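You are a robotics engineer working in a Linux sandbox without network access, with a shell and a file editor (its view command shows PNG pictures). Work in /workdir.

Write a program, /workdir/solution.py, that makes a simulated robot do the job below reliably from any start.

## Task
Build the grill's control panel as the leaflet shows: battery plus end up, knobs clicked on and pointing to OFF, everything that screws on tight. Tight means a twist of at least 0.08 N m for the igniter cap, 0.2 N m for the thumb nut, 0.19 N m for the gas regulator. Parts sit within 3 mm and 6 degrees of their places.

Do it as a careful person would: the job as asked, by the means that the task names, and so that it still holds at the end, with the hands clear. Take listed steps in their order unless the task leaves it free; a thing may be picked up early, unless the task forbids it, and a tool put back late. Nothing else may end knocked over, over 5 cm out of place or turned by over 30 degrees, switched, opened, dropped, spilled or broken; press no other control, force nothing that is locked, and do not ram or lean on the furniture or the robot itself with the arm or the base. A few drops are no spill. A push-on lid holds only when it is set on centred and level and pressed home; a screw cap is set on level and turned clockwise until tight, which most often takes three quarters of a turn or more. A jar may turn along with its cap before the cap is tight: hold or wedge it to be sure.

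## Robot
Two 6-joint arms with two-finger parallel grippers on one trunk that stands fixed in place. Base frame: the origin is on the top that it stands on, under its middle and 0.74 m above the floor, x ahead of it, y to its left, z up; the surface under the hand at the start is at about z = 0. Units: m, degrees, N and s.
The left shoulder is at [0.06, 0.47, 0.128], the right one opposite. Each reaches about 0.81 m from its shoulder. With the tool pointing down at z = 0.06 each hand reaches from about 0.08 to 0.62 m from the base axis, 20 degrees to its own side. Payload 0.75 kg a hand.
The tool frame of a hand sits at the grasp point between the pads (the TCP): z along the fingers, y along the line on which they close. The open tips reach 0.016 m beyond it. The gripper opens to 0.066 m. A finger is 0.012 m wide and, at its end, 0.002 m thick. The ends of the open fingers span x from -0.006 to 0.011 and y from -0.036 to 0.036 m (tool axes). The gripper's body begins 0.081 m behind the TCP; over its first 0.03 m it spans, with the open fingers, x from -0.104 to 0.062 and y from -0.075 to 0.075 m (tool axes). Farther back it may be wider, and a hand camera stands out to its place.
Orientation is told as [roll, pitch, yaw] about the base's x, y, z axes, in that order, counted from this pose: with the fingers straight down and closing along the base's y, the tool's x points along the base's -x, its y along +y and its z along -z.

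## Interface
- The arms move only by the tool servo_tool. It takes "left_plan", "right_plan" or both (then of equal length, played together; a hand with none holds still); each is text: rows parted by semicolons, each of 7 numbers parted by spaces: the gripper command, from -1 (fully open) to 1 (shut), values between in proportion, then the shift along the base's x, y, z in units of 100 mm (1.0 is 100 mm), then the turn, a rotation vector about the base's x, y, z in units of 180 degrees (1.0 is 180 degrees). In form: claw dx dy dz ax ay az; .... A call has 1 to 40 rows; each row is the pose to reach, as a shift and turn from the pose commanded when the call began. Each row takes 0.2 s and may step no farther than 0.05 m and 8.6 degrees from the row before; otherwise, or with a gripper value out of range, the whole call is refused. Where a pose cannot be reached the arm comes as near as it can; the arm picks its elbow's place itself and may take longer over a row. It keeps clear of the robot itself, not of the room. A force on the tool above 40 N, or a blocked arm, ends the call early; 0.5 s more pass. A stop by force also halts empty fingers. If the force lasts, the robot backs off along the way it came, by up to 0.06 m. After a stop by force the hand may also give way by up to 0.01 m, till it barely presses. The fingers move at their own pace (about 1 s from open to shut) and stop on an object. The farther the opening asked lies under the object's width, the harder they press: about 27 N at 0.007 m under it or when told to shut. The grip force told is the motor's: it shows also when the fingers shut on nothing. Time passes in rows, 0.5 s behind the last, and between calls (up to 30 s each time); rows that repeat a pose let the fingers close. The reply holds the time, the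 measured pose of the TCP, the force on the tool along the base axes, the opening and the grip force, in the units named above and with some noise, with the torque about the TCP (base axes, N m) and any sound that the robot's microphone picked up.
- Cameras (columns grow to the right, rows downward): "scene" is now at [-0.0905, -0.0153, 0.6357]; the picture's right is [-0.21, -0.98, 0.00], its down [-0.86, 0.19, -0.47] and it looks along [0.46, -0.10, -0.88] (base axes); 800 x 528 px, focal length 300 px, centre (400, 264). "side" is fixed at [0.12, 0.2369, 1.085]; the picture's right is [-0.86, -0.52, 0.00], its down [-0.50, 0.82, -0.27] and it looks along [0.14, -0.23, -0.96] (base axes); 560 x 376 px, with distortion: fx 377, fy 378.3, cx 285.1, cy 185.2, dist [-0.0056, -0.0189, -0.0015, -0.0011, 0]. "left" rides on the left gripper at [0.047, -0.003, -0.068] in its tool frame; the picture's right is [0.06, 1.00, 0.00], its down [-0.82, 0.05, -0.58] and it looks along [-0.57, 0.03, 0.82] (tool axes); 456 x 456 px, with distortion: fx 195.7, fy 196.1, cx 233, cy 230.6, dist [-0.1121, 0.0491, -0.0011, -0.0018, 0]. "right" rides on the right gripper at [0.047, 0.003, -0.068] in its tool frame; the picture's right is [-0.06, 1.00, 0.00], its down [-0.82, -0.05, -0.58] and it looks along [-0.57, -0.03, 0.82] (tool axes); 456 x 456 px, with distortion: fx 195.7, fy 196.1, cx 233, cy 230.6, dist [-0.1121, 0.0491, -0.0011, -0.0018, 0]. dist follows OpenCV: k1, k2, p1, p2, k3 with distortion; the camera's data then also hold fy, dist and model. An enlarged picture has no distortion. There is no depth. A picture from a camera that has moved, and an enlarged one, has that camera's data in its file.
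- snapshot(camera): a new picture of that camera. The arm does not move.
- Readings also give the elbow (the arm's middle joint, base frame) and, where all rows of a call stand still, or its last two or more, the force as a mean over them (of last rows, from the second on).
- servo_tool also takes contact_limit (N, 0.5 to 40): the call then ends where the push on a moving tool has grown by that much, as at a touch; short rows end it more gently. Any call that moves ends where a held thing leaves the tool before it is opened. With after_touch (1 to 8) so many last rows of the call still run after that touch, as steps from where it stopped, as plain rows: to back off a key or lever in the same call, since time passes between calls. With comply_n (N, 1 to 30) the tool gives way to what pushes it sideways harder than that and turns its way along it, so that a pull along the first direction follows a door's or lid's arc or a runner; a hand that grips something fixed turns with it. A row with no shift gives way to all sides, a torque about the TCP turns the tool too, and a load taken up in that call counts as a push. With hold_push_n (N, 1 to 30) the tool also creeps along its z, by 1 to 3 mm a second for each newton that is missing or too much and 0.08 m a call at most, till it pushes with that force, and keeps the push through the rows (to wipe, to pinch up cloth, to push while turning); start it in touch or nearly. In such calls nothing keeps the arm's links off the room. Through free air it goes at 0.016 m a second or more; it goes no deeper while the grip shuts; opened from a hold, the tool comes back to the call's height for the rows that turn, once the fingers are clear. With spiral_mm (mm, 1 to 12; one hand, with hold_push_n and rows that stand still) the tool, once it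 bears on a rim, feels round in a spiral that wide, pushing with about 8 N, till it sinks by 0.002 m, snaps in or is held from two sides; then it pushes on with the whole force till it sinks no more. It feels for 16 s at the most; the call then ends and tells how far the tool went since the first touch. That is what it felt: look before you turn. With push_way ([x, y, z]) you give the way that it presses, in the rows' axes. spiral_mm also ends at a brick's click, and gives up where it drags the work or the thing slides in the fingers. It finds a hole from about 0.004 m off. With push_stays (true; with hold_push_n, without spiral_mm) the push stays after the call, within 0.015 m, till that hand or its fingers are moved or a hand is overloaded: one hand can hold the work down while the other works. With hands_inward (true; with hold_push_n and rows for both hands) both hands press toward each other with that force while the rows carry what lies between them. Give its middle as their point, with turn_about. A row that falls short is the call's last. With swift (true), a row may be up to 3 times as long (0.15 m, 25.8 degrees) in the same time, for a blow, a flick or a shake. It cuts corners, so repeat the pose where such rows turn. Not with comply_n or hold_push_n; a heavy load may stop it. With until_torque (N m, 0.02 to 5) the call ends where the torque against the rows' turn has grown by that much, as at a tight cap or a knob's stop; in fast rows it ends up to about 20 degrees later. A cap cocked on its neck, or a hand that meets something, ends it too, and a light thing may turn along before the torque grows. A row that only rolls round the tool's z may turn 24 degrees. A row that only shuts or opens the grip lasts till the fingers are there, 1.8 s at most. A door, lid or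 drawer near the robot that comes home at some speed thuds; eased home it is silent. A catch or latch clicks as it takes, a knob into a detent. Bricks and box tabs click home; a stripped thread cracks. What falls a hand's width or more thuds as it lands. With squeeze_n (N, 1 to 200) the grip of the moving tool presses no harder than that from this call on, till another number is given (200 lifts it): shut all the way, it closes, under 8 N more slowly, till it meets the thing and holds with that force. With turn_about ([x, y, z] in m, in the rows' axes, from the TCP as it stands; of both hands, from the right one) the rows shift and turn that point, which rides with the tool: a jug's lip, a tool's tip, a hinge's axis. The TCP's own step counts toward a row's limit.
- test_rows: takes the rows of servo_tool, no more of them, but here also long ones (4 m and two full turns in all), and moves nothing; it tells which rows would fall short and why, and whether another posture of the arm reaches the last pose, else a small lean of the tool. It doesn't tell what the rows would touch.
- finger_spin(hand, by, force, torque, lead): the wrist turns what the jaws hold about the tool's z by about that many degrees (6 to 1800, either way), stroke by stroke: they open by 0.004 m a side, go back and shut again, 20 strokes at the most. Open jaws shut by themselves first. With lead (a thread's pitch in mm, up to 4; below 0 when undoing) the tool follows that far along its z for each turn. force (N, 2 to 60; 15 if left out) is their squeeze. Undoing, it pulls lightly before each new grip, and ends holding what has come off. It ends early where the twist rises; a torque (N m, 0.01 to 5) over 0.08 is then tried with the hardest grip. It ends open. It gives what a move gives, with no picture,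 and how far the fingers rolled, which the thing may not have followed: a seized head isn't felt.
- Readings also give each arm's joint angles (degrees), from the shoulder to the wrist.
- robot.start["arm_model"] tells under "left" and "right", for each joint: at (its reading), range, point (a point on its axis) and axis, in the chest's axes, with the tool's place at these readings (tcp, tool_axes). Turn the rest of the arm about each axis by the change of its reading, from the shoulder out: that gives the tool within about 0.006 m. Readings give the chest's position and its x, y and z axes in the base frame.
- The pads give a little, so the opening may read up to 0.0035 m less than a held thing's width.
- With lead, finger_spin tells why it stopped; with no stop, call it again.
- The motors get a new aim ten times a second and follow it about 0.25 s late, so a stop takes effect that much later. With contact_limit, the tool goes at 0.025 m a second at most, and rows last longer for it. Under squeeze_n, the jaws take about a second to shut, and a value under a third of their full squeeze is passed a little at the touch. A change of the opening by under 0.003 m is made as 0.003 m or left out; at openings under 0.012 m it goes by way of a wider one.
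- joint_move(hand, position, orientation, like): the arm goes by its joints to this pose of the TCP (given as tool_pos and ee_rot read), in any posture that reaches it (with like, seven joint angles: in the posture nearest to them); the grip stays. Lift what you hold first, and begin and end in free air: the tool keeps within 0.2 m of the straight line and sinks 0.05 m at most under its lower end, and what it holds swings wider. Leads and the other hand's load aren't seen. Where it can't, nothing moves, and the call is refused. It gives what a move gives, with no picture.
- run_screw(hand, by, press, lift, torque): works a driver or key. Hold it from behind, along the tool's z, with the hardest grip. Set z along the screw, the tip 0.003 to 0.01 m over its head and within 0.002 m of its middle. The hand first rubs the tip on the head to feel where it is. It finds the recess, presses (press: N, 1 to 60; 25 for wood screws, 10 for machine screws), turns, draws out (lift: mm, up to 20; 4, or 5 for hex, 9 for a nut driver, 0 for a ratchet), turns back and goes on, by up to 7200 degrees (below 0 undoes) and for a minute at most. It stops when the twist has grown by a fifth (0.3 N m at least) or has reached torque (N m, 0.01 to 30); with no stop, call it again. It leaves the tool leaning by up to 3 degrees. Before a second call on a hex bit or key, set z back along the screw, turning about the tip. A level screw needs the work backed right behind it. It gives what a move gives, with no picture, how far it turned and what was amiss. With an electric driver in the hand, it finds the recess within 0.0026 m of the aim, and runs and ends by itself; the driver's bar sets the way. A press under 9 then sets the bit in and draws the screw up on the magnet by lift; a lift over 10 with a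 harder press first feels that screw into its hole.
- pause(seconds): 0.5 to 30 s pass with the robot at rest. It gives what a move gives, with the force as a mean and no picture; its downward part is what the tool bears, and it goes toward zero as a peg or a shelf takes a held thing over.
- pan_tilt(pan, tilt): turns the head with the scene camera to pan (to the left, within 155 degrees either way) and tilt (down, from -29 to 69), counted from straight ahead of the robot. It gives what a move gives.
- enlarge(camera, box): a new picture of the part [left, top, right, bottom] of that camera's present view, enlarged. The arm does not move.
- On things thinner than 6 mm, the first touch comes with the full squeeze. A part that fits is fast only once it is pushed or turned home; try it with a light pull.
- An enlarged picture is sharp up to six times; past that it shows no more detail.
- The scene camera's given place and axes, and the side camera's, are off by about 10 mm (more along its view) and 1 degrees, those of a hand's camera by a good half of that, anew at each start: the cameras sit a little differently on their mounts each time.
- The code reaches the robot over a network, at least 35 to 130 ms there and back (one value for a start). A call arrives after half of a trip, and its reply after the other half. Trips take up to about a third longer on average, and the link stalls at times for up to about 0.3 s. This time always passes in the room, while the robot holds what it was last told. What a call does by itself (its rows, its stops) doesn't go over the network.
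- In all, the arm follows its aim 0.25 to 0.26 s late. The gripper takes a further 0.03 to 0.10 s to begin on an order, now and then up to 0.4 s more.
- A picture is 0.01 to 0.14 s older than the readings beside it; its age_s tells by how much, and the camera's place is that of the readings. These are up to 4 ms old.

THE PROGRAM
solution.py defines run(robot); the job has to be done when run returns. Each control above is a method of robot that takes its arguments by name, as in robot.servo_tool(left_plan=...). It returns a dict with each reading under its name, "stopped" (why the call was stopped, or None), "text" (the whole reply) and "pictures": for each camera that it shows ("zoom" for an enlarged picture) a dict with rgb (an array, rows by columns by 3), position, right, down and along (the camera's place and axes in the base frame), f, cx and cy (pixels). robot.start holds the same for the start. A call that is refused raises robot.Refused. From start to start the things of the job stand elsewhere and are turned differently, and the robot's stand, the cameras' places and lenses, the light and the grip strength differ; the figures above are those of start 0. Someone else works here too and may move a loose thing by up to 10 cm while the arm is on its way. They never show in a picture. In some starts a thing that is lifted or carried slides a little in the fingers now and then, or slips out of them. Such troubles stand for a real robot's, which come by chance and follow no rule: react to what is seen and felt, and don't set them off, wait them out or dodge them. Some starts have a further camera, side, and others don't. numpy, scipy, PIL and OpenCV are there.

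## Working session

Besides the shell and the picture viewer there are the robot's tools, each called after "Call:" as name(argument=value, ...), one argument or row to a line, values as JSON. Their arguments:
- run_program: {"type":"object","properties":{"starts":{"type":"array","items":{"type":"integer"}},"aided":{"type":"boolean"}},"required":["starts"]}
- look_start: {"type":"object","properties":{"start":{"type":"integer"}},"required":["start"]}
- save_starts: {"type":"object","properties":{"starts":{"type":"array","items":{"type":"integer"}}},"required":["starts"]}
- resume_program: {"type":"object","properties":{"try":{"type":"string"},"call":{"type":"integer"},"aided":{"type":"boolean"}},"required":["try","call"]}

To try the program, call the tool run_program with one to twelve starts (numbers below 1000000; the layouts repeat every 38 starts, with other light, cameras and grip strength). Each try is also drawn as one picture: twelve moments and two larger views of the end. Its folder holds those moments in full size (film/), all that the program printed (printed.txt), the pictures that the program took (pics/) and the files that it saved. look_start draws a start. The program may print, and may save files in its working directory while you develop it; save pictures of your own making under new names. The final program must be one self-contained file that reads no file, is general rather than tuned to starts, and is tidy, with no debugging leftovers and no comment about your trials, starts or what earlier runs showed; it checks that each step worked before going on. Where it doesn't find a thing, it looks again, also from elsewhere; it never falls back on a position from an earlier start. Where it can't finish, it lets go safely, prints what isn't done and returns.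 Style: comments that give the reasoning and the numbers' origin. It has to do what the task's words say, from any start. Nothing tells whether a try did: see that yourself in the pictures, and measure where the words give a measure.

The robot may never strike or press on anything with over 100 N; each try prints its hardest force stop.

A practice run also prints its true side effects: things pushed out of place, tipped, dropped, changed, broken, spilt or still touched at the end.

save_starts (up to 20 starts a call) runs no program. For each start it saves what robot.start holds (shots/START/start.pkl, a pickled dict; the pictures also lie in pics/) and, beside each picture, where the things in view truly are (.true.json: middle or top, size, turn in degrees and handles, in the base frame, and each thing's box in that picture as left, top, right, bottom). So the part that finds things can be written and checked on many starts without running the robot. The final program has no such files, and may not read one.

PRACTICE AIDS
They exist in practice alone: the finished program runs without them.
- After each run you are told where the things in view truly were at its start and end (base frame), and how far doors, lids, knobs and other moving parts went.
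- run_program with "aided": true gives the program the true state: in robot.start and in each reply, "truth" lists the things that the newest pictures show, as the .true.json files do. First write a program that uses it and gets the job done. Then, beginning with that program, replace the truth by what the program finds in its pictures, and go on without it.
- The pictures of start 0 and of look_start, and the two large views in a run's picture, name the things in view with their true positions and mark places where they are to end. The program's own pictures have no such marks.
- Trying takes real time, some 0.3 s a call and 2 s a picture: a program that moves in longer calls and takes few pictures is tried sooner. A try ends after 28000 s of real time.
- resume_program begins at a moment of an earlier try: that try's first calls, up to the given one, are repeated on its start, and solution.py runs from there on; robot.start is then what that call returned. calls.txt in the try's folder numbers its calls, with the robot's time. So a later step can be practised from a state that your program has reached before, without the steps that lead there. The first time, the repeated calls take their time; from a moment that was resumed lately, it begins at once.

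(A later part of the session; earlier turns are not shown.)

```bash
cd /workdir; cat src/p2_things.py src/p3_arm.py
```

```text
# ---------------------------------------------------------------------------------------------
# The things of the job. Sizes were measured by fitting these shapes to enlarged pictures. Each
# has its origin under its middle; the manifold's x runs to the igniter's end, its y away from the pipe.
# ---------------------------------------------------------------------------------------------

STEMS, POCKET, STUDS, INLET = (-57, 5, 67), 133, (-110, 180), -173      # places along the manifold


def manifold_shape():
    shape = Shape(2).box((-200, 200), (-34, 34), (12, 20), "steel", 0.5)
    for span in ((-180, -150), (155, 185)):
        shape.box(span, (-55, 55), (0, 12), "black", 2)
    shape.box((-186, -160), (-27, 13), (20, 40), "black", 2)
    shape.turned([(5.8, 40), (5.8, 53), (5, 54), (0, 54)], "brass", at=(INLET, 0, 0))
    shape.turned([(5.5, -160), (5.5, 82.5), (0, 82.5)], "black", at=(0, -20.5, 25.5), axis=X)
    for x in STUDS:
        shape.box((x - 10, x + 10), (-18, 18), (20, 56), "steel", 0.7)
        shape.turned([(2.9, 56), (2.9, 70), (1.9, 71), (0, 71)], "steel", at=(x, 0, 0))

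    def wall(x, inward, half, span, top, paint):
        section = [(0, 20), (3.2, 20), (3.2, top), (2.4, top), (0, top - 2.2)]
        shape.solid([(x, 0, z) - inward * (half + out) + np.cross(Z, inward) * end
                     for out, z in section for end in span], paint)

    for x, (long, wide, top, paint) in [(x, (12.8, 11.9, 33, "black")) for x in STEMS] + [
            (POCKET, (16.7, 13.7, 30.8, "steel"))]:
        for inward in (X, -X):
            wall(x, inward, long, (-wide - 3.2, wide + 3.2), top, paint)
        wall(x, Y, wide, (-long, long), top, paint)
        for span in [(-long, -5.5), (5.5, long)] if paint == "black" else [(-long, long)]:
            wall(x, -Y, wide, span, top, paint)
    return shape


def valve_shape():
    shape = Shape(1).box((-11.57, 11.57), (-10.51, 10.51), (0, 25.68), "brass", 3 / 4)
    shape.solid([(6.88 * np.sin(a), 6.88 * np.cos(a), z) for a in np.radians(np.arange(0, 360, 60))
                 for z in (25.68, 29.84)], "brass")
    shape.turned([(3.39, 29.84), (3.39, 60.30), (2.05, 62), (0, 62)], "brass")
    return shape.turned([(4.39, 10.51), (4.39, 20.93), (1.88, 24.78), (0, 24.78)], "brass", at=(0, 0, 7.53), axis=Y)


def igniter_shape():
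    shape = Shape(1).box((-16, 16), (-12.74, 12.74), (0, 9.99), "blue", 3 / 4)
    for side in (-1, 1):
        shape.box((side * 8.96, side * 16), (-12.74, 12.74), (0, 25.28), "blue", 3 / 4)
    return shape.turned([(10.28, 9.99), (10.28, 51.35), (8.56, 51.35), (7.75, 49.61)], "blue")


def panel_shape():
    shape = Shape(2)
    holes = [(-145, 3.5), (-92, 11.5), (-30, 11.5), (32, 11.5), (98, 11.5), (145, 3.5)]
    for x, radius in holes:
        around = np.linspace(0, 2 * np.pi, int(3 * radius))
        shape.line(np.c_[x + radius * np.cos(around), radius * np.sin(around), 14 + 0 * around], Z)
    ends = [-162] + [x + side * radius for x, radius in holes for side in (-1, 1)] + [162]
    for span in zip(ends[::2], ends[1::2]):
        shape.block(corners(span, (-13, 13), (11, 14)))
    for side in (-1, 1):
        shape.block(corners((-162, 162), (side * 13, side * 29), (11, 14)))
        shape.block(corners((-162, 162), (side * 27, side * 29), (0, 14)))
        shape.line([(-162, side * 28.4, 14), (162, side * 28.4, 14)], Z)
        shape.line([(-162, side * 29, 0), (162, side * 29, 0)], side * Y)
        shape.line([(side * 162, -29, 14), (side * 162, 29, 14)], Z)
        shape.stripe((-150, 150), (side * 16, side * 16), 14, "red", edges=False)
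    shape.line([(-128, -23.9, 14), (128, -23.9, 14)], Z)
    return shape.stripe((-125, 125), (-27.5, -24), 14, "white", edges=False)


def nut_shape():
    profile = [(3.42, 0.55), (3.37, 0), (6.61, 0), (6.61, 4.61), (12.26, 4.61), (12.26, 14.44), (4.09, 14.44), (3.41, 13.81)]
    return Shape(1).turned(profile, "steel")


def bezel_shape():
    profile = [(5.32, 1.30), (5.14, 0), (9.97, 0), (9.97, 5.66), (21.16, 5.66), (21.16, 13.63), (5.58, 13.63), (5.31, 12.61)]
    return Shape(1).turned(profile, "steel")


def knob_shape():
    shape = Shape(1).turned([(3.50, 1.00), (4.80, 0), (16.83, 0), (16.83, 7.81), (0, 7.81)], "black")
    shape.box((-7.09, 7.09), (-16.53, 16.53), (5, 25.90), "black", 2.77)
    return shape.stripe((-1.72, 1.72), (1.86, 15.51), 25.90, "white")


def battery_shape():
    return Shape(1).turned([(0, 0), (6.86, 0), (6.86, 33.24), (6.86, 48.14), (2.27, 48.14), (2.27, 50), (0, 50)],
                           ["green"] * 2 + ["white"] * 4)


def cap_shape():
    return Shape(1).turned([(10.20, 1.50), (10.80, 0), (14.47, 0), (14.47, 24.73), (9.03, 24.73), (9.03, 29), (0, 29)],
                           ["black"] * 4 + ["red"] * 2)


def regulator_shape():
    return Shape(1).turned([(6.50, 1.50), (7.20, 0), (12.01, 0), (12.01, 14.80), (23.10, 20.92), (23.10, 34.06), (12.40, 41.04),
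                            (12.40, 53.18), (9.30, 53.18), (8.61, 51.51)],
                           ["brass"] * 3 + ["steel"] * 3 + ["brass"] * 3)


def stand_shape():
    shape = Shape(1).box((-20.01, 20.01), (-20.02, 20.02), (0, 4.01), "wood")
    return shape.turned([(11.01, 4.01), (11.01, 20.01), (8.01, 20.01), (7.51, 18.01)], "wood")


def leaflet_shape():
    """The leaflet leans back by 30 degrees; its origin is the middle of its foot."""
    sheet = Shape(5).box((-210, 210), (0, 300), (-3, 0), "paper")
    for x in np.linspace(-201, 201, 5):
        sheet.line([(x, 9, 0), (x, 270, 0)], Z)
    for y in np.linspace(9, 270, 4):
        sheet.line([(-201, y, 0), (201, y, 0)], Z)
    return Shape().add(sheet, pose(turn=X * 60))


def robot_shape():
    """The head's post, which leans back, and the arms' bases."""
    shape = Shape(5).turned([(56, 0), (56, 12), (45, 12), (45, 45), (0, 45)], "black")
    shape.turned([(26, 0), (26, 300)], "black", axis=(-0.3, 0, 1))
    for y in (-470, 470):
        shape.turned([(108, 0), (108, 10), (72, 10), (72, 85), (50, 85), (50, 170), (0, 170)], "black", at=(60, y, 0))
        shape.box((-140, 0), (y - 60, y + 60), (0, 70), "black")
    return shape


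@functools.lru_cache(maxsize=None)
def hand_shape(width):
    """The room that the hand takes up, in the tool's frame: fingers, rail, camera, bracket and wrist."""
    shape = Shape()
    rings = [((-2, 8), (0, 2), 16), ((-10, 14), (0, 12), -6), ((-25, 24), (6, 27), -50), ((-25, 24), (6, 28), -81)]
    rings = [corners(xs, ys, [z]) + Y * width / 2 for xs, ys, z in rings]
    for side in (-1, 1):
        shape.block(np.vstack(rings[:2]) * (1, side, 1))
        shape.block(np.vstack(rings[1:]) * (1, side, 1))
    for spans in [((-38, 38), (-75, 75), (-81, -111)), ((45, 70), (-14, 14), (-55, -111)),
                  ((-104, 0), (-26, 26), (-83, -135)), ((-40, 40), (-40, 40), (-111, -235))]:
        shape.block(corners(*spans))
    return shape


@functools.lru_cache(maxsize=None)
def fingers_shape(width):
    """The edges of both fingers that the hand's camera sees, in the tool's frame, and what they hide."""
    shape = Shape(0.6)
    rim = np.array([(13.71, 13.95, -11.82), (8.03, 1.65, 16.23), (8.03, 0.05, 16.23), (-1.70, -0.07, 15.91),
                    (-25.59, 6.62, -49.48)])
    window = np.array([(4.83, 3.55, -17.74), (1.86, 1.82, -1.20), (-15.68, 6.72, -49.56)])
    root = np.array([(24, 6.7, -50), (24, 26, -50), (-24, 26, -50), (-1.7, 1.65, 16)])
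    for side in (-1, 1):
        placed = [(points + Y * width / 2) * (1, side, 1) for points in (rim, window, root)]
        shape.line(placed[0], unit(X - Z)).line(placed[1], unit(X - Z))
        shape.block(np.vstack(placed))
    return shape


MANIFOLD, LEAFLET, ROBOT = manifold_shape(), leaflet_shape(), robot_shape()


class Kind:
    """A kind of part, and how it is handled.
    period: the turn after which it looks the same (0 if it is round)
    seats: its places on the manifold, as (x, height of its foot)
    grips: (turn of the hand, width, height of the fingertips over its foot, and a cost if second best)
    waist: (width, height) of a round piece by which it can be taken however it lies
    steady: the lean from which it still settles on its foot, about half of the one that topples it
    mouth, rest: how far over its seat it first meets the work, and how far it stands before it is fastened
    onto: the part that it goes on, if any
    torque: what is tight (N m), if it screws on; clicks: whether it is pressed on until it clicks"""

    def __init__(self, name, shape, period, seats=(), grips=(), waist=None, steady=0, mouth=0, rest=0,
                 onto=None, torque=0.0, clicks=False):
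        self.name, self.shape, self.period, self.grips = name, shape, period, grips
        self.seats = [pose((x, 0, z)) for x, z in seats]
        self.waist, self.steady, self.mouth, self.rest = waist, steady, mouth, rest
        self.onto, self.torque, self.clicks = onto, torque, clicks
        self.skin = np.vstack(shape.hulls + [shape.edges[:, :3], shape.faces[:, :3]])
        self.height = self.skin[:, 2].max()
        self.radius = np.linalg.norm(self.skin[:, :2], axis=1).max()
        self.turns = np.array([pose(turn=Z * yaw) for yaw in range(0, 360, period or 15)])

    def lying(self, R):
        """Its pose on the table when it is turned by R and has its middle over the origin."""
        return pose(np.r_[-R[:2, 2] * self.height / 2, -(self.skin @ R[2, :3]).min()], R[:3, :3])

    def misfit(self, A, B):
        """The angle between two poses of it, leaving out the turns after which it looks the same."""
        if not self.period:
            return angle_between(A[:3, 2], B[:3, 2])
        return min(length(gap(A @ turn, B)[3:]) for turn in self.turns)


ALL_ROUND = range(0, 360, 15)
VALVE = Kind("valve", valve_shape(), 360, [(x, 20) for x in STEMS],
             [(90, 23.5, 16), (270, 23.5, 16), (0, 21.5, 16), (180, 21.5, 16)] + [(a, 7, 36, 40) for a in ALL_ROUND],
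             waist=(7, 41), steady=16, mouth=13)
IGNITER = Kind("igniter", igniter_shape(), 180, [(POCKET, 20)], [(a, 20.5, 32) for a in ALL_ROUND],
               waist=(20.5, 39), steady=16, mouth=10)
PANEL = Kind("panel", panel_shape(), 360, [(35, 45)], [(0, 58, 3), (180, 58, 3)], mouth=16)
NUT = Kind("thumb nut", nut_shape(), 0, [(x, 59) for x in STUDS], [(0, 24.5, 4)],
           waist=(24.5, 9.5), steady=16, mouth=12, rest=6, torque=0.2)
BEZEL = Kind("bezel", bezel_shape(), 0, [(x, 53) for x in STEMS], [(0, 42, 4.5)],
             waist=(42, 9.6), steady=22, mouth=30, rest=2)
KNOB = Kind("knob", knob_shape(), 360, [(x, 67.7) for x in STEMS],
            [(90, 14, 11), (270, 14, 11), (0, 33, 11), (180, 33, 11)] + [(a, 33.5, 2.5, 30) for a in ALL_ROUND],
            waist=(33.5, 6.5), steady=36, mouth=16, rest=2, onto=VALVE, clicks=True)
BATTERY = Kind("battery", battery_shape(), 0, [(POCKET, 30)], [(0, 14, 43)], waist=(14, 30), mouth=41, onto=IGNITER)
CAP = Kind("igniter cap", cap_shape(), 0, [(POCKET, 62)], [(0, 29, 12)],
           waist=(29, 14), steady=22, mouth=9.5, rest=3, onto=IGNITER, torque=0.08)
REGULATOR = Kind("regulator", regulator_shape(), 0, [(INLET, 40)], [(0, 46, 22)],
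                 waist=(46, 27.5), steady=10, mouth=13, rest=4, torque=0.19)
STAND = Kind("stand", stand_shape(), 90)
LEAFLET_ORDER = [VALVE, IGNITER, PANEL, NUT, BEZEL, KNOB, BATTERY, CAP, REGULATOR]
STEPS = [(kind, seat) for kind in LEAFLET_ORDER for seat in kind.seats]


class Thing:
    def __init__(self, kind, T):
        self.kind, self.T = kind, T
        self.sure = False       # whether a hand's camera has confirmed which way it lies

    @property
    def middle(self):
        return carry(self.T, Z * self.kind.height / 2)

    @property
    def raised(self):
        """Whether it lies on the work rather than on the table."""
        return carry(self.T, self.kind.skin)[:, 2].min() > 10


# ---------------------------------------------------------------------------------------------
# The arms
# ---------------------------------------------------------------------------------------------

# Link lengths and the forward set of the elbow, from the joints' places in robot.start["arm_model"].
UPPER_ARM, FOREARM, WRIST_TO_TCP, ELBOW_SET = 305.94, 300.0, 200.0, 11.31
FINGERS_DOWN = np.diag([-1.0, 1.0, -1.0])
OPEN = 66.0
GIVE = np.array([0, 0.29, 0.215, 0, 0.26, 0])       # how the joints yield to a load, measured, in proportion


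def hand_pose(at, yaw, tilt=0.0):
    """The fingers pointing down, or tilted about the line on which they close."""
    return pose(at, euler("ZY", (yaw, tilt)) @ FINGERS_DOWN)


def camera_of(picture):
    u, _, v = np.linalg.svd(np.array([picture[key] for key in ("right", "down", "along")], float).T)
    return pose(1000 * np.asarray(picture["position"]), u @ v)


def enlarge(robot, name, lens, camera, points, border):
    """An enlarged picture that just holds the points, for a camera at the given pose."""
    p = carry(inv(camera), points)
    flat = np.clip(p[:, :2] / np.maximum(p[:, 2:], 1.0), -1.6, 1.6)
    k1, k2 = lens.get("dist", (0.0, 0.0))[:2]
    r2 = np.square(flat).sum(1, keepdims=True)
    pixels = flat * (1 + k1 * r2 + k2 * r2 * r2) * lens["f"] + (lens["cx"], lens["cy"])
    size = np.array(lens["rgb"].shape[1::-1], float)
    low, high = np.clip(pixels.min(0), 0, size), np.clip(pixels.max(0), 0, size)
    half = size / 2 * np.clip(((high - low) / size).max() + border, 1 / 6, 1)
    middle = np.clip((low + high) / 2, half, size - half)
    box = [int(round(edge)) for edge in (*(middle - half), *(middle + half))]
    return robot.enlarge(camera=name, box=box)["pictures"]["zoom"]


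class Arm:
    """One arm. It is steered in joint angles, since both of its faults are the joints':
    each lags behind its command by its friction, and each reads off by a fixed angle."""

    def __init__(self, robot, side):
        self.robot, self.side = robot, side
        start = robot.start
        self.shoulder = 1000 * (np.array(start["chest position"]) + start["arm_model"][side]["point"][1])
        # The waist meets the robot's body at 77 degrees inward and 65 outward (test_rows tells);
        # at 30 the elbow is 8 mm from full stretch. The other limits are those of arm_model.
        inward = -1 if side == "left" else 1
        waist = sorted((76.5 * inward, -64.0 * inward))
        self.low = np.array([waist[0], -104, 30, -175, 12, -172], float)
        self.high = np.array([waist[1], 70, 178, 175, 126, 172], float)
        self.error = np.zeros(6)                # true angle minus reading
        self.claw = -1.0
        self.refused = []                       # poses that the robot would not take
        self.clicked = False                    # whether a click was heard since this was last reset
        self.take(start)
        self.lag = self.slack(self.read)[0]     # command minus reading
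        self.lens = start["pictures"][side]
        self.told_mount = inv(self.place(self.read)) @ camera_of(self.lens)
        self.mount = self.told_mount
        # At rest the arm points a little outward, where it hides nothing from the head's camera.
        self.rest = hand_pose((self.shoulder + (256, -45 * inward, 0)) * (1, 1, 0) + 260 * Z, -10 * inward)

    # Kinematics. Both work on one pose or on a stack of them.

    def place(self, q):
        q = np.asarray(q, float)
        fore = euler("ZY", np.stack([q[..., 0], q[..., 1] + q[..., 2]], -1))
        upper = euler("ZY", np.stack([q[..., 0], q[..., 1] + ELBOW_SET], -1))
        T = np.zeros(q.shape[:-1] + (4, 4))
        T[..., :3, :3], T[..., 3, 3] = fore @ euler("ZYZ", q[..., 3:]), 1
        T[..., :3, 3] = (self.shoulder + UPPER_ARM * upper[..., 2] + FOREARM * fore[..., 2]
                         + WRIST_TO_TCP * T[..., :3, 2])
        return T

    def joints(self, T):
        """Joint angles for a tool pose; out of reach, the elbow comes out straight."""
        wrist = T[..., :3, 3] - WRIST_TO_TCP * T[..., :3, 2] - self.shoulder
        bend = np.arccos(np.clip(((wrist ** 2).sum(-1) - UPPER_ARM ** 2 - FOREARM ** 2)
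                                 / (2 * UPPER_ARM * FOREARM), -1, 1))
        waist = np.arctan2(wrist[..., 1], wrist[..., 0])
        lean = (np.arctan2(np.hypot(wrist[..., 0], wrist[..., 1]), wrist[..., 2])
                - np.arctan2(FOREARM * np.sin(bend), UPPER_ARM + FOREARM * np.cos(bend)))
        R = np.swapaxes(euler("ZY", np.degrees(np.stack([waist, lean + bend], -1))), -1, -2) @ T[..., :3, :3]
        q = [waist, lean, bend, np.arctan2(R[..., 1, 2], R[..., 0, 2]),
             np.arccos(np.clip(R[..., 2, 2], -1, 1)), np.arctan2(R[..., 2, 1], -R[..., 2, 0])]
        return np.degrees(np.stack(q, -1)) + (0, -ELBOW_SET, ELBOW_SET, 0, 0, 0)

    @staticmethod
    def slack(q):
        """Command minus reading that the arm's weight causes at each joint, and how far friction lets
        it vary either way. Both grow with the links' lever; the factors are fitted to measured moves."""
        upper, fore, hand = (np.sin(np.radians(a)) for a in
                             (q[..., 1] + ELBOW_SET, q[..., 1] + q[..., 2], q[..., 1] + q[..., 2] + q[..., 4]))
        shoulder, elbow, none = upper + 0.52 * fore + 0.31 * hand, fore + 0.43 * hand, 0 * hand
        sag = -np.stack([none, 0.94 * shoulder, 0.5 * elbow, none, 0.26 * hand, none], -1)
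        return sag, np.array([0.06, 0.22, 0.2, 0.1, 0.12, 0.14]) + np.abs(sag) * (0, 0.4, 0.2, 0, 0, 0)

    def readings_for(self, T):
        return self.joints(T) - self.error

    @property
    def tool(self):
        """Where the tool truly is, as far as is known."""
        return self.place(self.read + self.error)

    def take(self, reply):
        turn = euler("xyz", reply[self.side + "_ee_rot"]) @ FINGERS_DOWN
        self.read = self.joints(pose(1000 * np.array(reply[self.side + "_tool_pos"]), turn))
        self.width = 1000 * reply[self.side + "_width"]
        self.squeeze = reply[self.side + "_finger_force"]
        self.clicked |= "snap" in str(reply.get("heard"))
        self.reply = reply

    def leeway(self, T):
        """The degrees left to the nearest joint limit, for one pose or a stack."""
        q = self.readings_for(T)
        # Rolled toward the forearm, the hand's bracket takes up about 20 degrees of the wrist's bend.
        bracket = 106 + np.maximum(0, 150 - np.abs(q[..., 5])) - q[..., 4]
        return np.minimum(np.minimum(q - self.low, self.high - q).min(-1), bracket)

    def base_room(self, T):
        """The robot keeps the fingers about 132 mm and their rail 155 mm from the waist's axis (test_rows
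        tells, give or take 20 mm by direction). This is what one pose, or a stack, leaves beyond that."""
        points = np.array([(0, y * half, z, 1) for half, z in ((44, 0), (35, -95)) for y in (-1, 0, 1)]).T
        distances = np.linalg.norm((T @ points)[..., :2, :] - self.shoulder[:2, None], axis=-2)
        return (distances - np.repeat((132, 155), 3)).min(-1)

    def can_take(self, T):
        """Asks the robot whether it would bring the tool down to a pose, and notes it if not."""
        above = self.within_reach(shifted(T, Z * 100))
        path = np.vstack([self.sweep(self.tool, above), self.line(above, T)])
        rows = self.place(path[np.linspace(0, len(path) - 1, 30).astype(int)])
        reply = self.robot.test_rows(**self.plan(rows))
        if any("fall short" in key and "30" in str(value).split("(")[0] for key, value in reply.items()):
            self.refused.append(T)
            return False
        return True

    def within_reach(self, T):
        """Pose T, leaning out about the TCP no more than the arm needs to reach it."""
        if self.leeway(T) > 2:
            return T
        outward = unit((T[:3, 3] - self.shoulder) * (1, 1, 0))
        turns = Rotation.from_rotvec(np.outer(np.arange(0, 40, 0.5), np.cross(outward, Z)), degrees=True)
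        leaning = np.tile(T, (len(turns), 1, 1))
        leaning[:, :3, :3] = turns.as_matrix() @ T[:3, :3]
        leeway = self.leeway(leaning)
        return leaning[np.argmax(leeway >= min(2, leeway.max() - 1))]

    # Motion

    def plan(self, aims):
        steps = [gap(self.place(self.read + self.lag), aim) / np.repeat((100, 180), 3) for aim in aims]
        return {self.side + "_plan": ";".join(" ".join(f"{value:.5f}" for value in (self.claw, *step)) for step in steps)}

    def send(self, aims, **options):
        """Commands the tool through the aims, one to a row. False if the robot ended that early."""
        for first in range(0, len(aims), 40):
            rows = aims[first:first + 40]
            self.take(self.robot.servo_tool(**self.plan(rows), **options))
            self.lag = wrap(self.joints(rows[-1]) - self.read)
            if self.reply["stopped"] or any("out of reach" in key for key in self.reply):
                self.lag = np.zeros(6)
                return False
        return True

    def follow(self, path, stride=45.0, turn=8.0, pressing=False, **options):
        """Runs along finely spaced joint readings, each command led by the joint's play."""
        sag, play = self.slack(path)
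        leads = [np.clip(self.lag - sag[0], -play[0], play[0])]
        for step, limit in zip(np.diff(np.vstack([self.read, path]), axis=0), play):
            leads.append(np.clip(leads[-1] + 4 * step, -limit, limit))
        lags = sag + leads[1:]
        aims = self.place(np.vstack([self.read + self.lag, path + lags]))
        moves = np.array([gap(a, b) for a, b in zip(aims, aims[1:])])
        # A row goes a stride or a turn at most; the first and the last are short, so nothing jerks.
        cost = np.r_[0, np.cumsum(np.maximum(np.linalg.norm(moves[:, :3], axis=1) / stride,
                                             np.linalg.norm(moves[:, 3:], axis=1) / turn))]
        total = cost[-1]
        marks = [*np.linspace(0.5, total - 0.5, int(total) + 1), total - 0.12] if total > 1 else [0.8 * total]
        rows = []
        for at in np.interp([*marks, total], cost, np.arange(len(cost))):
            index = min(int(at), len(moves) - 1)
            rows.append(moved(aims[index], moves[index] * (at - index)))
        done = self.send(rows, **options)
        if done and not pressing:
            self.lag = lags[-1]
        return done

    def line(self, A, B):
        step = gap(A, B)
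        count = int(max(length(step[:3]) / 4, length(step[3:]) / 1.5)) + 1
        return self.readings_for(np.array([moved(A, step * (k + 1) / count) for k in range(count)]))

    def sweep(self, A, B):
        """The way by the joints, which keeps inside their limits, levelled where the reach allows."""
        start, goal = self.readings_for(A), self.readings_for(B)
        share = np.linspace(0, 1, int(np.abs(goal - start).max()) + 3)[1:]
        path = start + share[:, None] * (goal - start)
        poses = self.place(path + self.error)
        poses[:, 2, 3] = A[2, 3] + share * (B[2, 3] - A[2, 3])
        return self.readings_for(poses) if self.leeway(poses).min() > self.leeway(np.array([A, B])).min().clip(max=6) - 1 else path

    def run(self, path, **options):
        if not self.follow(path, **options):
            if not self.reply["stopped"]:
                self.refused.append(self.place(path[-1] + self.error))
            raise Setback(f"the {self.side} arm fell short: {self.reply['stopped'] or 'out of reach'}")

    def go(self, T, within=None, **options):
        """Moves in a straight line; with a tolerance, corrects until the readings agree."""
        self.run(self.line(self.tool, T), **options)
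        for _ in range(4 if within else 0):
            miss = gap(self.tool, T)
            if length(miss[:2]) < within and abs(miss[2]) < 1.5 * within and length(miss[3:]) < within:
                break
            self.run(self.line(self.tool, T))

    def roll(self, to, turn=22.0, **options):
        """Rolls the hand about its own axis to a reading of the last joint. False if it stopped before."""
        command = self.read + self.lag
        rolls = np.linspace(command[5], to, int(abs(to - command[5]) / turn) + 2)[1:]
        return self.send([self.place(np.r_[command[:5], roll]) for roll in rolls], **options)

    def push(self, force, **options):
        """Presses straight down with a force; the robot takes the push back when the call ends.
        The soft joints would let the hand slide outward, so the command leans against that."""
        levers = np.array([gap(self.tool, self.place(self.read + self.error + step))[:3] for step in np.eye(6)])
        way = unit(levers.T @ (GIVE * (levers @ -Z)))
        self.send([self.place(self.read + self.lag)] * 5, hold_push_n=force, push_way=way.round(3).tolist(), **options)
        self.lag = self.slack(self.read)[0]

    def relax(self):
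        """Takes the command back to where the arm is, so that it no longer presses."""
        self.follow(self.read[None])

    def grip(self, width, **options):
        self.claw, lag = float(np.clip(1 - 2 * width / OPEN, -1, 1)), self.lag
        self.send([self.place(self.read + lag)], **options)
        self.lag = lag

    # The hand's camera

    def look(self, points, border=0.1):
        picture = enlarge(self.robot, self.side, self.lens, self.tool @ self.mount, points, border)
        return View(picture, self.tool @ self.mount)

    def body(self):
        """The room that the whole arm takes up, in the base frame."""
        shape = Shape().add(hand_shape(round(self.width)), self.tool).add(fingers_shape(round(self.width)), self.tool)
        elbow = self.shoulder + UPPER_ARM * euler("ZY", (self.read[0], self.read[1]))[:, 2]
        for ends in ((self.shoulder, elbow), (elbow, carry(self.tool, Z * -WRIST_TO_TCP))):
            shape.block(np.vstack([end + corners(*[(-28, 28)] * 3) for end in ends]))
        return shape

    def fingers(self):
        """The fingers as something that hides what is behind them."""
        return fingers_shape(round(self.width)), self.tool, 1.5

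    def find_camera(self):
        """Finds how the camera truly sits on the hand, from where the fingers show at three openings."""
        views, shapes = [], []
        for width in (33, 50, OPEN):
            self.grip(width)
            views.append(self.look(carry(self.tool, corners((-10, 15), (-45, 45), (-25, 16))), border=0.05))
            views[-1].camera = self.told_mount
            shapes.append(fingers_shape(self.width))
        fits = []
        for ahead in (0, -10, 10, -20, 20):
            T = locate(shapes[0], [pose(self.told_mount[:3, 2] * ahead)], views[0], 20, (8, 8, 8, 0.6, 0.6, 0.6)).T
            fits.append(fit(shapes, T, views, (8, 8, 8, 0.6, 0.6, 0.6), expected=pose()))
        best = max(fits, key=lambda each: each.support)
        if best.support < 0.7:
            raise Setback(f"the {self.side} camera does not show its fingers clearly")
        self.mount = inv(best.T) @ self.told_mount


class Head:
    """The scene camera."""

    def __init__(self, robot):
        self.robot = robot
        self.lens = robot.start["pictures"]["scene"]
        self.told = camera_of(self.lens)
        self.mount = pose()         # the true pose of the camera within the one that is told

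    def look(self, points, border=0.02):
        camera = self.told @ self.mount
        p = carry(inv(camera), points)
        if (np.abs(p[:, :2]) * self.lens["f"] > 0.92 * p[:, 2:] * (self.lens["cx"], self.lens["cy"])).any():
            x, y, z = np.mean(points, axis=0) - camera[:3, 3]
            self.robot.pan_tilt(pan=float(np.degrees(np.arctan2(y, x))),
                                tilt=float(min(np.degrees(np.arctan2(-z, np.hypot(x, y))), 68)))
            camera = camera_of(self.robot.snapshot(camera="scene")["pictures"]["scene"]) @ self.mount
        picture = enlarge(self.robot, "scene", self.lens, camera, points, border)
        self.told = camera_of(picture)
        return View(picture, self.told @ self.mount)

    def find_camera(self, view, shape, known, seen):
        """Finds how the camera truly sits, from a thing at a known pose that a view showed at another."""
        from_camera = Shape().add(shape, inv(view.camera) @ known)
        found = fit(from_camera, seen @ inv(known) @ view.camera, [view], (10, 10, 10, 1, 1, 1), expected=view.camera)
        self.mount = self.mount @ inv(found.T) @ view.camera
```

```bash
cd /workdir; cat src/p4_bench.py src/p5_survey.py
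```

```text
# ---------------------------------------------------------------------------------------------
# The bench: where the manifold is, and how far the arms and cameras are off
# ---------------------------------------------------------------------------------------------

# How far each joint may read off: these make up the 2 to 6 degrees that the tool is said to be off.
JOINT_SPREAD = np.array([1.0, 0.7, 0.8, 2.2, 1.5, 3.0])


class Bench:
    def __init__(self, robot):
        self.robot = robot
        self.arms = [Arm(robot, side) for side in ("left", "right")]
        self.head = Head(robot)
        self.random = np.random.default_rng(0)
        self.manifold = self.leaflet = None
        self.loose = []                     # things on the table
        self.mounted = []                   # things on the manifold, with poses in its frame
        self.work = MANIFOLD                # the manifold with all that is on it

    def scenery(self, but=None):
        """Everything that stands about, as (shape, pose)."""
        return [(self.work, self.manifold), (LEAFLET, self.leaflet), (ROBOT, pose())] + [
            (thing.kind.shape, thing.T) for thing in self.loose if thing is not but]

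    def spot_manifold(self):
        """Finds the manifold in a wide picture, however it is turned."""
        view = self.head.look(corners((150, 520), (-380, 420), [0]))
        guesses = [pose((330, y, 0), Z * yaw) for y in (-120, 20, 160) for yaw in range(0, 360, 3)]
        rough = locate(self.work, guesses, view, 130, (20, 20, 10, 1, 1, 5), tries=5)
        view = self.head.look(carry(rough.T, MANIFOLD.bounds(25)))
        found = locate(self.work, [spun(rough.T, yaw) for yaw in (-2, 0, 2)], view, 25, (20, 20, 10, 1, 1, 5))
        if found.support < 0.45:
            raise Setback("the manifold is not to be seen")
        # The camera's height is off, the table's is not: slide the manifold along the line of sight onto it.
        self.manifold = pose(view.at_height(view.project(found.T[:3, 3]), 0), Z * yaw_of(found.T))
        return view, found.T

    def check_manifold(self):
        """Looks whether the manifold still stands where it stood, and follows it if not."""
        view = self.head.look(carry(self.manifold, self.work.bounds(40)))
        found = locate(self.work, [self.manifold], view, 6, (5, 5, 1, 0.2, 0.2, 1))
        if found.support < 0.5:
            self.spot_manifold()
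        elif np.abs(gap(self.manifold, found.T)[[0, 1, 5]] * (1, 1, 3)).max() > 3:
            self.manifold = pose(found.T[:3, 3] * (1, 1, 0), Z * yaw_of(found.T))

    def spot_leaflet(self):
        view = self.head.look(carry(self.manifold, corners((-340, 340), (150, 450), (0, 270))))
        guesses = [self.manifold @ pose((x, 250, 0), Z * yaw) for x in (-100, 100) for yaw in range(-30, 31, 2)]
        self.leaflet = locate(LEAFLET, guesses, view, 120, (20, 20, 3, 1, 1, 4)).T

    def viewpoints(self, arm):
        """Four poses well above the manifold that see much of it and differ in every joint."""
        along = carry(self.manifold, corners(np.linspace(-200, 200, 11), [0], [30]))
        chosen = []
        for wanted in [(0, 0, 190), (75, 20, 150), (-75, -10, 150), (0, -20, 140)]:
            roll, tilt, height = wanted
            options = []
            for x, y in itertools.product(range(-180, 181, 45), range(-120, 61, 30)):
                at = carry(self.manifold, (x, y, height))
                T = hand_pose(at, roll + yaw_of(self.manifold) + 90, tilt)
                if arm.leeway(T) > 8 and length((at - arm.shoulder)[:2]) > 260:
                    p = carry(inv(T @ arm.mount), along)
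                    u, v = p[:, 0] / p[:, 2], p[:, 1] / p[:, 2]
                    seen = (p[:, 2] > 0) & (np.abs(u) < 0.9) & (v > -0.9) & ((v < -0.2) | (np.abs(u) < 0.3))
                    options.append(((seen / p[:, 2]).sum(), T))
            chosen += [max(options, key=lambda each: each[0])[1]] if options else []
        return chosen

    def calibrate(self):
        """Solves for both arms' joint errors and the manifold's place, from its pose in several pictures."""
        for arm in self.arms:
            arm.run(arm.sweep(arm.tool, arm.rest))
            arm.find_camera()
        head_view, in_head_view = self.spot_manifold()
        spotted, sights = self.manifold, []
        spread = np.r_[JOINT_SPREAD, JOINT_SPREAD, 15, 15, 1.5]
        state, covariance = np.zeros(15), np.diag(spread ** 2)

        def manifold_at(x):
            return moved(spotted, np.r_[x[12:14], 0, 0, 0, x[14]])

        def camera_at(x, k, read):
            return self.arms[k].place(read + x[6 * k:6 * k + 6]) @ self.arms[k].mount

        def misses(x):
            # A sight is good to about 1 mm and a third of a degree.
            return np.concatenate([x / spread] + [
                gap(manifold_at(x) @ near, camera_at(x, k, read) @ seen @ near) * np.repeat((1, 3), 3)
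                for k, read, seen, near in sights])

        for k, arm in enumerate(self.arms):
            count = len(sights)
            for T in self.viewpoints(arm):
                arm.run(arm.sweep(arm.tool, T))
                view = arm.look(carry(self.manifold, MANIFOLD.bounds(10)))
                guesses = [view.camera @ inv(camera_at(x, k, arm.read)) @ manifold_at(x)
                           for x in self.random.multivariate_normal(state, covariance, 40)]
                found = locate(MANIFOLD, guesses, view, 30, (15, 15, 15, 5, 5, 5), [arm.fingers()], tries=4)
                if found.support < 0.55:
                    continue
                near = pose((np.clip(carry(inv(found.T), view.camera[:3, 3])[0], -150, 150), 0, 30))
                sights.append((k, arm.read, inv(view.camera) @ found.T, near))
                solved = least_squares(misses, state, loss="soft_l1", f_scale=2)
                state, covariance = solved.x, np.linalg.inv(solved.jac.T @ solved.jac)
                self.manifold = manifold_at(state)
                self.arms[0].error, self.arms[1].error = state[:6], state[6:12]
            arm.run(arm.sweep(arm.tool, arm.rest))
            if len(sights) < count + 2:
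                raise Setback(f"the {arm.side} camera does not show the manifold clearly")
        self.head.find_camera(head_view, MANIFOLD, self.manifold, in_head_view)


# ---------------------------------------------------------------------------------------------
# Finding the loose things
# ---------------------------------------------------------------------------------------------

TABLE = corners((-30, 640), (-640, 640), [0])       # as much of the top as the arms can reach

# The ranges of View.tint for each paint, counted from the table's tint, as measured on the parts.
PAINTS = {"brass": ((0.3, 0.1, -9), (9, 9, 9)), "red": ((0.15, -9, -9), (9, -0.2, 9)),
          "blue": ((-9, -0.25, -9), (-0.38, 0.02, 0)), "green": ((-0.6, 0.07, -9), (0.2, 9, -0.2)),
          "black": ((-0.45, -0.13, -9), (0.15, 0.07, -0.5)), "white": ((-0.5, -0.17, -0.25), (-0.1, 0.05, 9)),
          "steel": ((-0.5, -0.13, -0.9), (0.15, 0.06, 9)), "wood": ((0.2, -0.06, -1.3), (1.0, 0.17, 9))}


def paint_match(view, shape, T, wood, others=()):
    """How well the colours in the picture agree with the shape's (0 to 1); each paint counts alike."""
    points, normals = shape.faces[:, :3], shape.faces[:, 3:]
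    index = np.flatnonzero((unit(carry(inv(T), view.camera[:3, 3]) - points) * normals).sum(1) > 0.3)
    index = index[view.unhidden(shape, T, points[index], others)]
    u, v = np.round(view.project(carry(T, points[index]))).astype(int).T
    tint, paint = view.tint[v, u] - wood, np.array(shape.paint)[index]
    shares = [in_paint(tint[paint == name], name).mean() for name in PAINTS if (paint == name).sum() >= 4]
    return float(np.mean(shares)) if shares else 0.0


def in_paint(tint, name):
    low, high = PAINTS[name]
    return ((tint > low) & (tint < high)).all(-1)


def table_mask(view):
    u, v = np.meshgrid(*map(np.arange, view.size))
    ground = view.at_height(np.dstack([u, v]), 0)
    ahead = (ground - view.camera[:3, 3]) @ view.camera[:3, 2] > 0
    return ahead & ((ground > TABLE.min(0)) & (ground < TABLE.max(0)))[..., :2].all(-1)


def blobs(view, wood, covered, least, keen):
    """Patches of the table, largest first, that are not wood and that nothing known covers."""
    tint = (view.tint - wood) * keen
    odd = ((np.abs(tint[..., 0]) > 0.15) | (np.abs(tint[..., 1]) > 0.09) | (tint[..., 2] < -0.85)) & ~covered
    scale = view.f / length(view.at_height(view.size / 2, 0) - view.camera[:3, 3])
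    # The gaps between the planks are under 3 mm wide.
    odd = cv2.morphologyEx(odd.astype(np.uint8), cv2.MORPH_OPEN, np.ones((int(3 * scale) + 2,) * 2))
    count, labels, stats, _ = cv2.connectedComponentsWithStats(odd)
    order = 1 + np.argsort(-stats[1:, cv2.CC_STAT_AREA])
    return [labels == k for k in order if stats[k, cv2.CC_STAT_AREA] > least * scale ** 2]


def likeness(view, blob, shape, found, wood, others):
    """How well a fit explains a blob, from 0 to 1: by its edges, its colours and its extent."""
    covers = (view.silhouette(shape, found.T, 1.5) & blob).sum() / blob.sum()
    return found.support * paint_match(view, shape, found.T, wood, others) * covers ** 0.3


def identify(view, blob, wood, others):
    """The upright thing that best explains a blob, with its likeness."""
    pixels = np.argwhere(blob)[:, ::-1]
    ground = view.at_height(pixels, 10)
    axis = np.linalg.eigh(np.cov(ground[:, :2].T))[1][:, 1]
    long = np.ptp(ground[:, :2] @ axis) > 170
    results = []
    for kind in [PANEL] if long else [each for each in LEAFLET_ORDER + [STAND] if each is not PANEL]:
        at = view.at_height(pixels.mean(0), kind.height / 2) * (1, 1, 0)
        if long:
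            turns = [np.degrees(np.arctan2(axis[1], axis[0])) + np.arange(-6, 7, 2) + end for end in (0, 180)]
        else:
            turns = np.array_split(np.arange(0, kind.period or 1, 15), max(1, kind.period // 90))
        for yaws in turns:
            found = locate(kind.shape, [pose(at, Z * yaw) for yaw in yaws], view, 12 + kind.radius / 3,
                           (10, 10, 1.5, 0.7, 0.7, 10), others, tries=1)
            results.append((likeness(view, blob, kind.shape, found, wood, others), Thing(kind, found.T)))
    return max(results, key=lambda each: each[0])


def merit(view, shape, found, wood, others):
    """Compares fits in one picture: each edge found speaks for a pose, each one missed against it.
    Left alone, the parts lie flat, on their sides or (the knob) at 120 degrees."""
    natural = min(abs(tilt_of(found.T) - tilt) for tilt in (0, 90, 120, 180)) < 6
    return ((2 * found.support - 1) * np.sqrt(found.count * paint_match(view, shape, found.T, wood, others))
            * (1 if natural else 0.75))


def recognise(kind, at, view, reach, wood, others, tilts=range(0, 181, 15)):
    """The best fit of a part whose middle is within reach of a point, however it lies on the table."""
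    fits = []
    for tilt in tilts:
        flat = tilt % 180 == 0
        guesses = [pose(at * (1, 1, 0), Z * yaw) @ kind.lying(euler("YZ", (tilt, spin)))
                   for spin in range(0, 1 if flat else kind.period or 1, 45)
                   for yaw in range(0, kind.period or 1 if flat else 360, 15)]
        found = sorted((search(kind.shape, T, view, reach) for T in guesses), key=lambda each: -each[0])
        give = 0.7 if flat else 4
        fits += [fit(kind.shape, T, [view], (10, 10, 1.5, give, give, 10), others, (22, 15, 10, 7, 5, 3, 2))
                 for _, T in found[:6 if tilt % 30 == 0 else 3]]
    fits = sorted(fits, key=lambda each: -each.support)[:15]
    return max(fits, key=lambda each: merit(view, kind.shape, each, wood, others))


class Survey:
    """Takes stock of the table: each patch that nothing known explains is looked at closely."""

    def __init__(self, bench):
        self.bench = bench

    def missing(self):
        """The kinds of which fewer are known than the leaflet asks for."""
        known = [thing.kind for thing in self.bench.loose + self.bench.mounted]
        return [kind for kind in LEAFLET_ORDER if known.count(kind) < len(kind.seats)]

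    def covered(self, view):
        """Pixels that are off the table or show something known."""
        shapes = self.bench.scenery() + [(arm.body(), pose()) for arm in self.bench.arms]
        return ~table_mask(view) | np.any([view.silhouette(shape, T, 5) for shape, T in shapes], axis=0)

    def wood(self, view):
        """The table's tint in a picture."""
        bare = ~self.covered(view)
        return np.median(view.tint[bare if bare.mean() > 0.02 else ~bare], axis=0)

    def others(self, but=None):
        return [arm.fingers() for arm in self.bench.arms] + [(shape, T, 1) for shape, T in self.bench.scenery(but)]

    def admit(self, thing):
        new = all(length(thing.middle - other.middle) > 12 for other in self.bench.loose)
        self.bench.loose += [thing] * new
        return new

    def scan(self, look, view, wood, least, keen=1):
        """Takes in what stands upright in a picture; returns a close picture and a blob of each other patch."""
        done, riddles = np.zeros(view.rgb.shape[:2], bool), []
        for _ in range(25):
            left = blobs(view, wood, self.covered(view) | done, least, keen)
            if not left:
                break
            ground = view.at_height(np.argwhere(left[0])[:, ::-1], 10)
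            close = look(corners(*zip(ground.min(0) - 35, ground.max(0) + 35)))
            u, v = np.clip(close.project(ground), 0, close.size - 1).astype(int).T
            found = blobs(close, wood, self.covered(close), 40, keen)
            blob = max(found, key=lambda each: each[v, u].sum(), default=None)
            if blob is not None and blob[v, u].any():
                # Parts that stand reach a likeness of 0.65 and more, fallen ones 0.45 at most.
                score, thing = identify(close, blob, wood, self.others())
                if score < (0.6 if thing.kind.waist else 0.42):
                    riddles.append((close, blob))
                elif self.admit(thing) and (view.silhouette(thing.kind.shape, thing.T, 5) & left[0]).any():
                    continue
            done |= left[0]
        return riddles

    def solve(self, riddles, wood):
        """Tries the missing parts, lying any way, on the patches that have their colours."""
        answers = []
        for (view, blob), kind in itertools.product(riddles, self.missing()):
            painted = np.any([in_paint(view.tint - wood, name) for name in set(kind.shape.paint)], axis=0) & blob
            if kind.waist and painted.sum() > 0.25 * blob.sum():
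                at = view.at_height(np.argwhere(painted)[:, ::-1].mean(0), 10)
                found = recognise(kind, at, view, 20, wood, self.others())
                answers.append((likeness(view, blob, kind.shape, found, wood, self.others()), Thing(kind, found.T)))
        for score, thing in sorted(answers, key=lambda each: -each[0]):
            if score > 0.45 and thing.kind in self.missing():
                self.admit(thing)

    def comb(self, look, views, wood):
        """Goes through pictures: again while parts are missing, since one may have run into another's
        patch, and then with keener eyes, since grey steel differs little from pale wood."""
        for keen in (1, 1, 1.7, 1.7):
            self.solve([riddle for view in views for riddle in self.scan(look, view, wood, 70, keen)], wood)
            if not self.missing():
                break

    def run(self):
        """Looks over the whole table with the head's camera. Only parts that lie on the work are kept."""
        bench, head = self.bench, self.bench.head
        bench.loose = [thing for thing in bench.loose if thing.raised]
        wide = head.look(TABLE * (1, 0.8, 1))
        wood = self.wood(wide)
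        # The panel is taken from the wide picture, where it lies whole; small things need closer ones.
        self.scan(head.look, wide, wood, 6000)
        tiles = itertools.product((-640, -320, 0, 320), (-30, 305))
        self.comb(head.look, [head.look(corners((x, x + 335), (y, y + 320), (0, 30)), 0) for y, x in tiles], wood)
```

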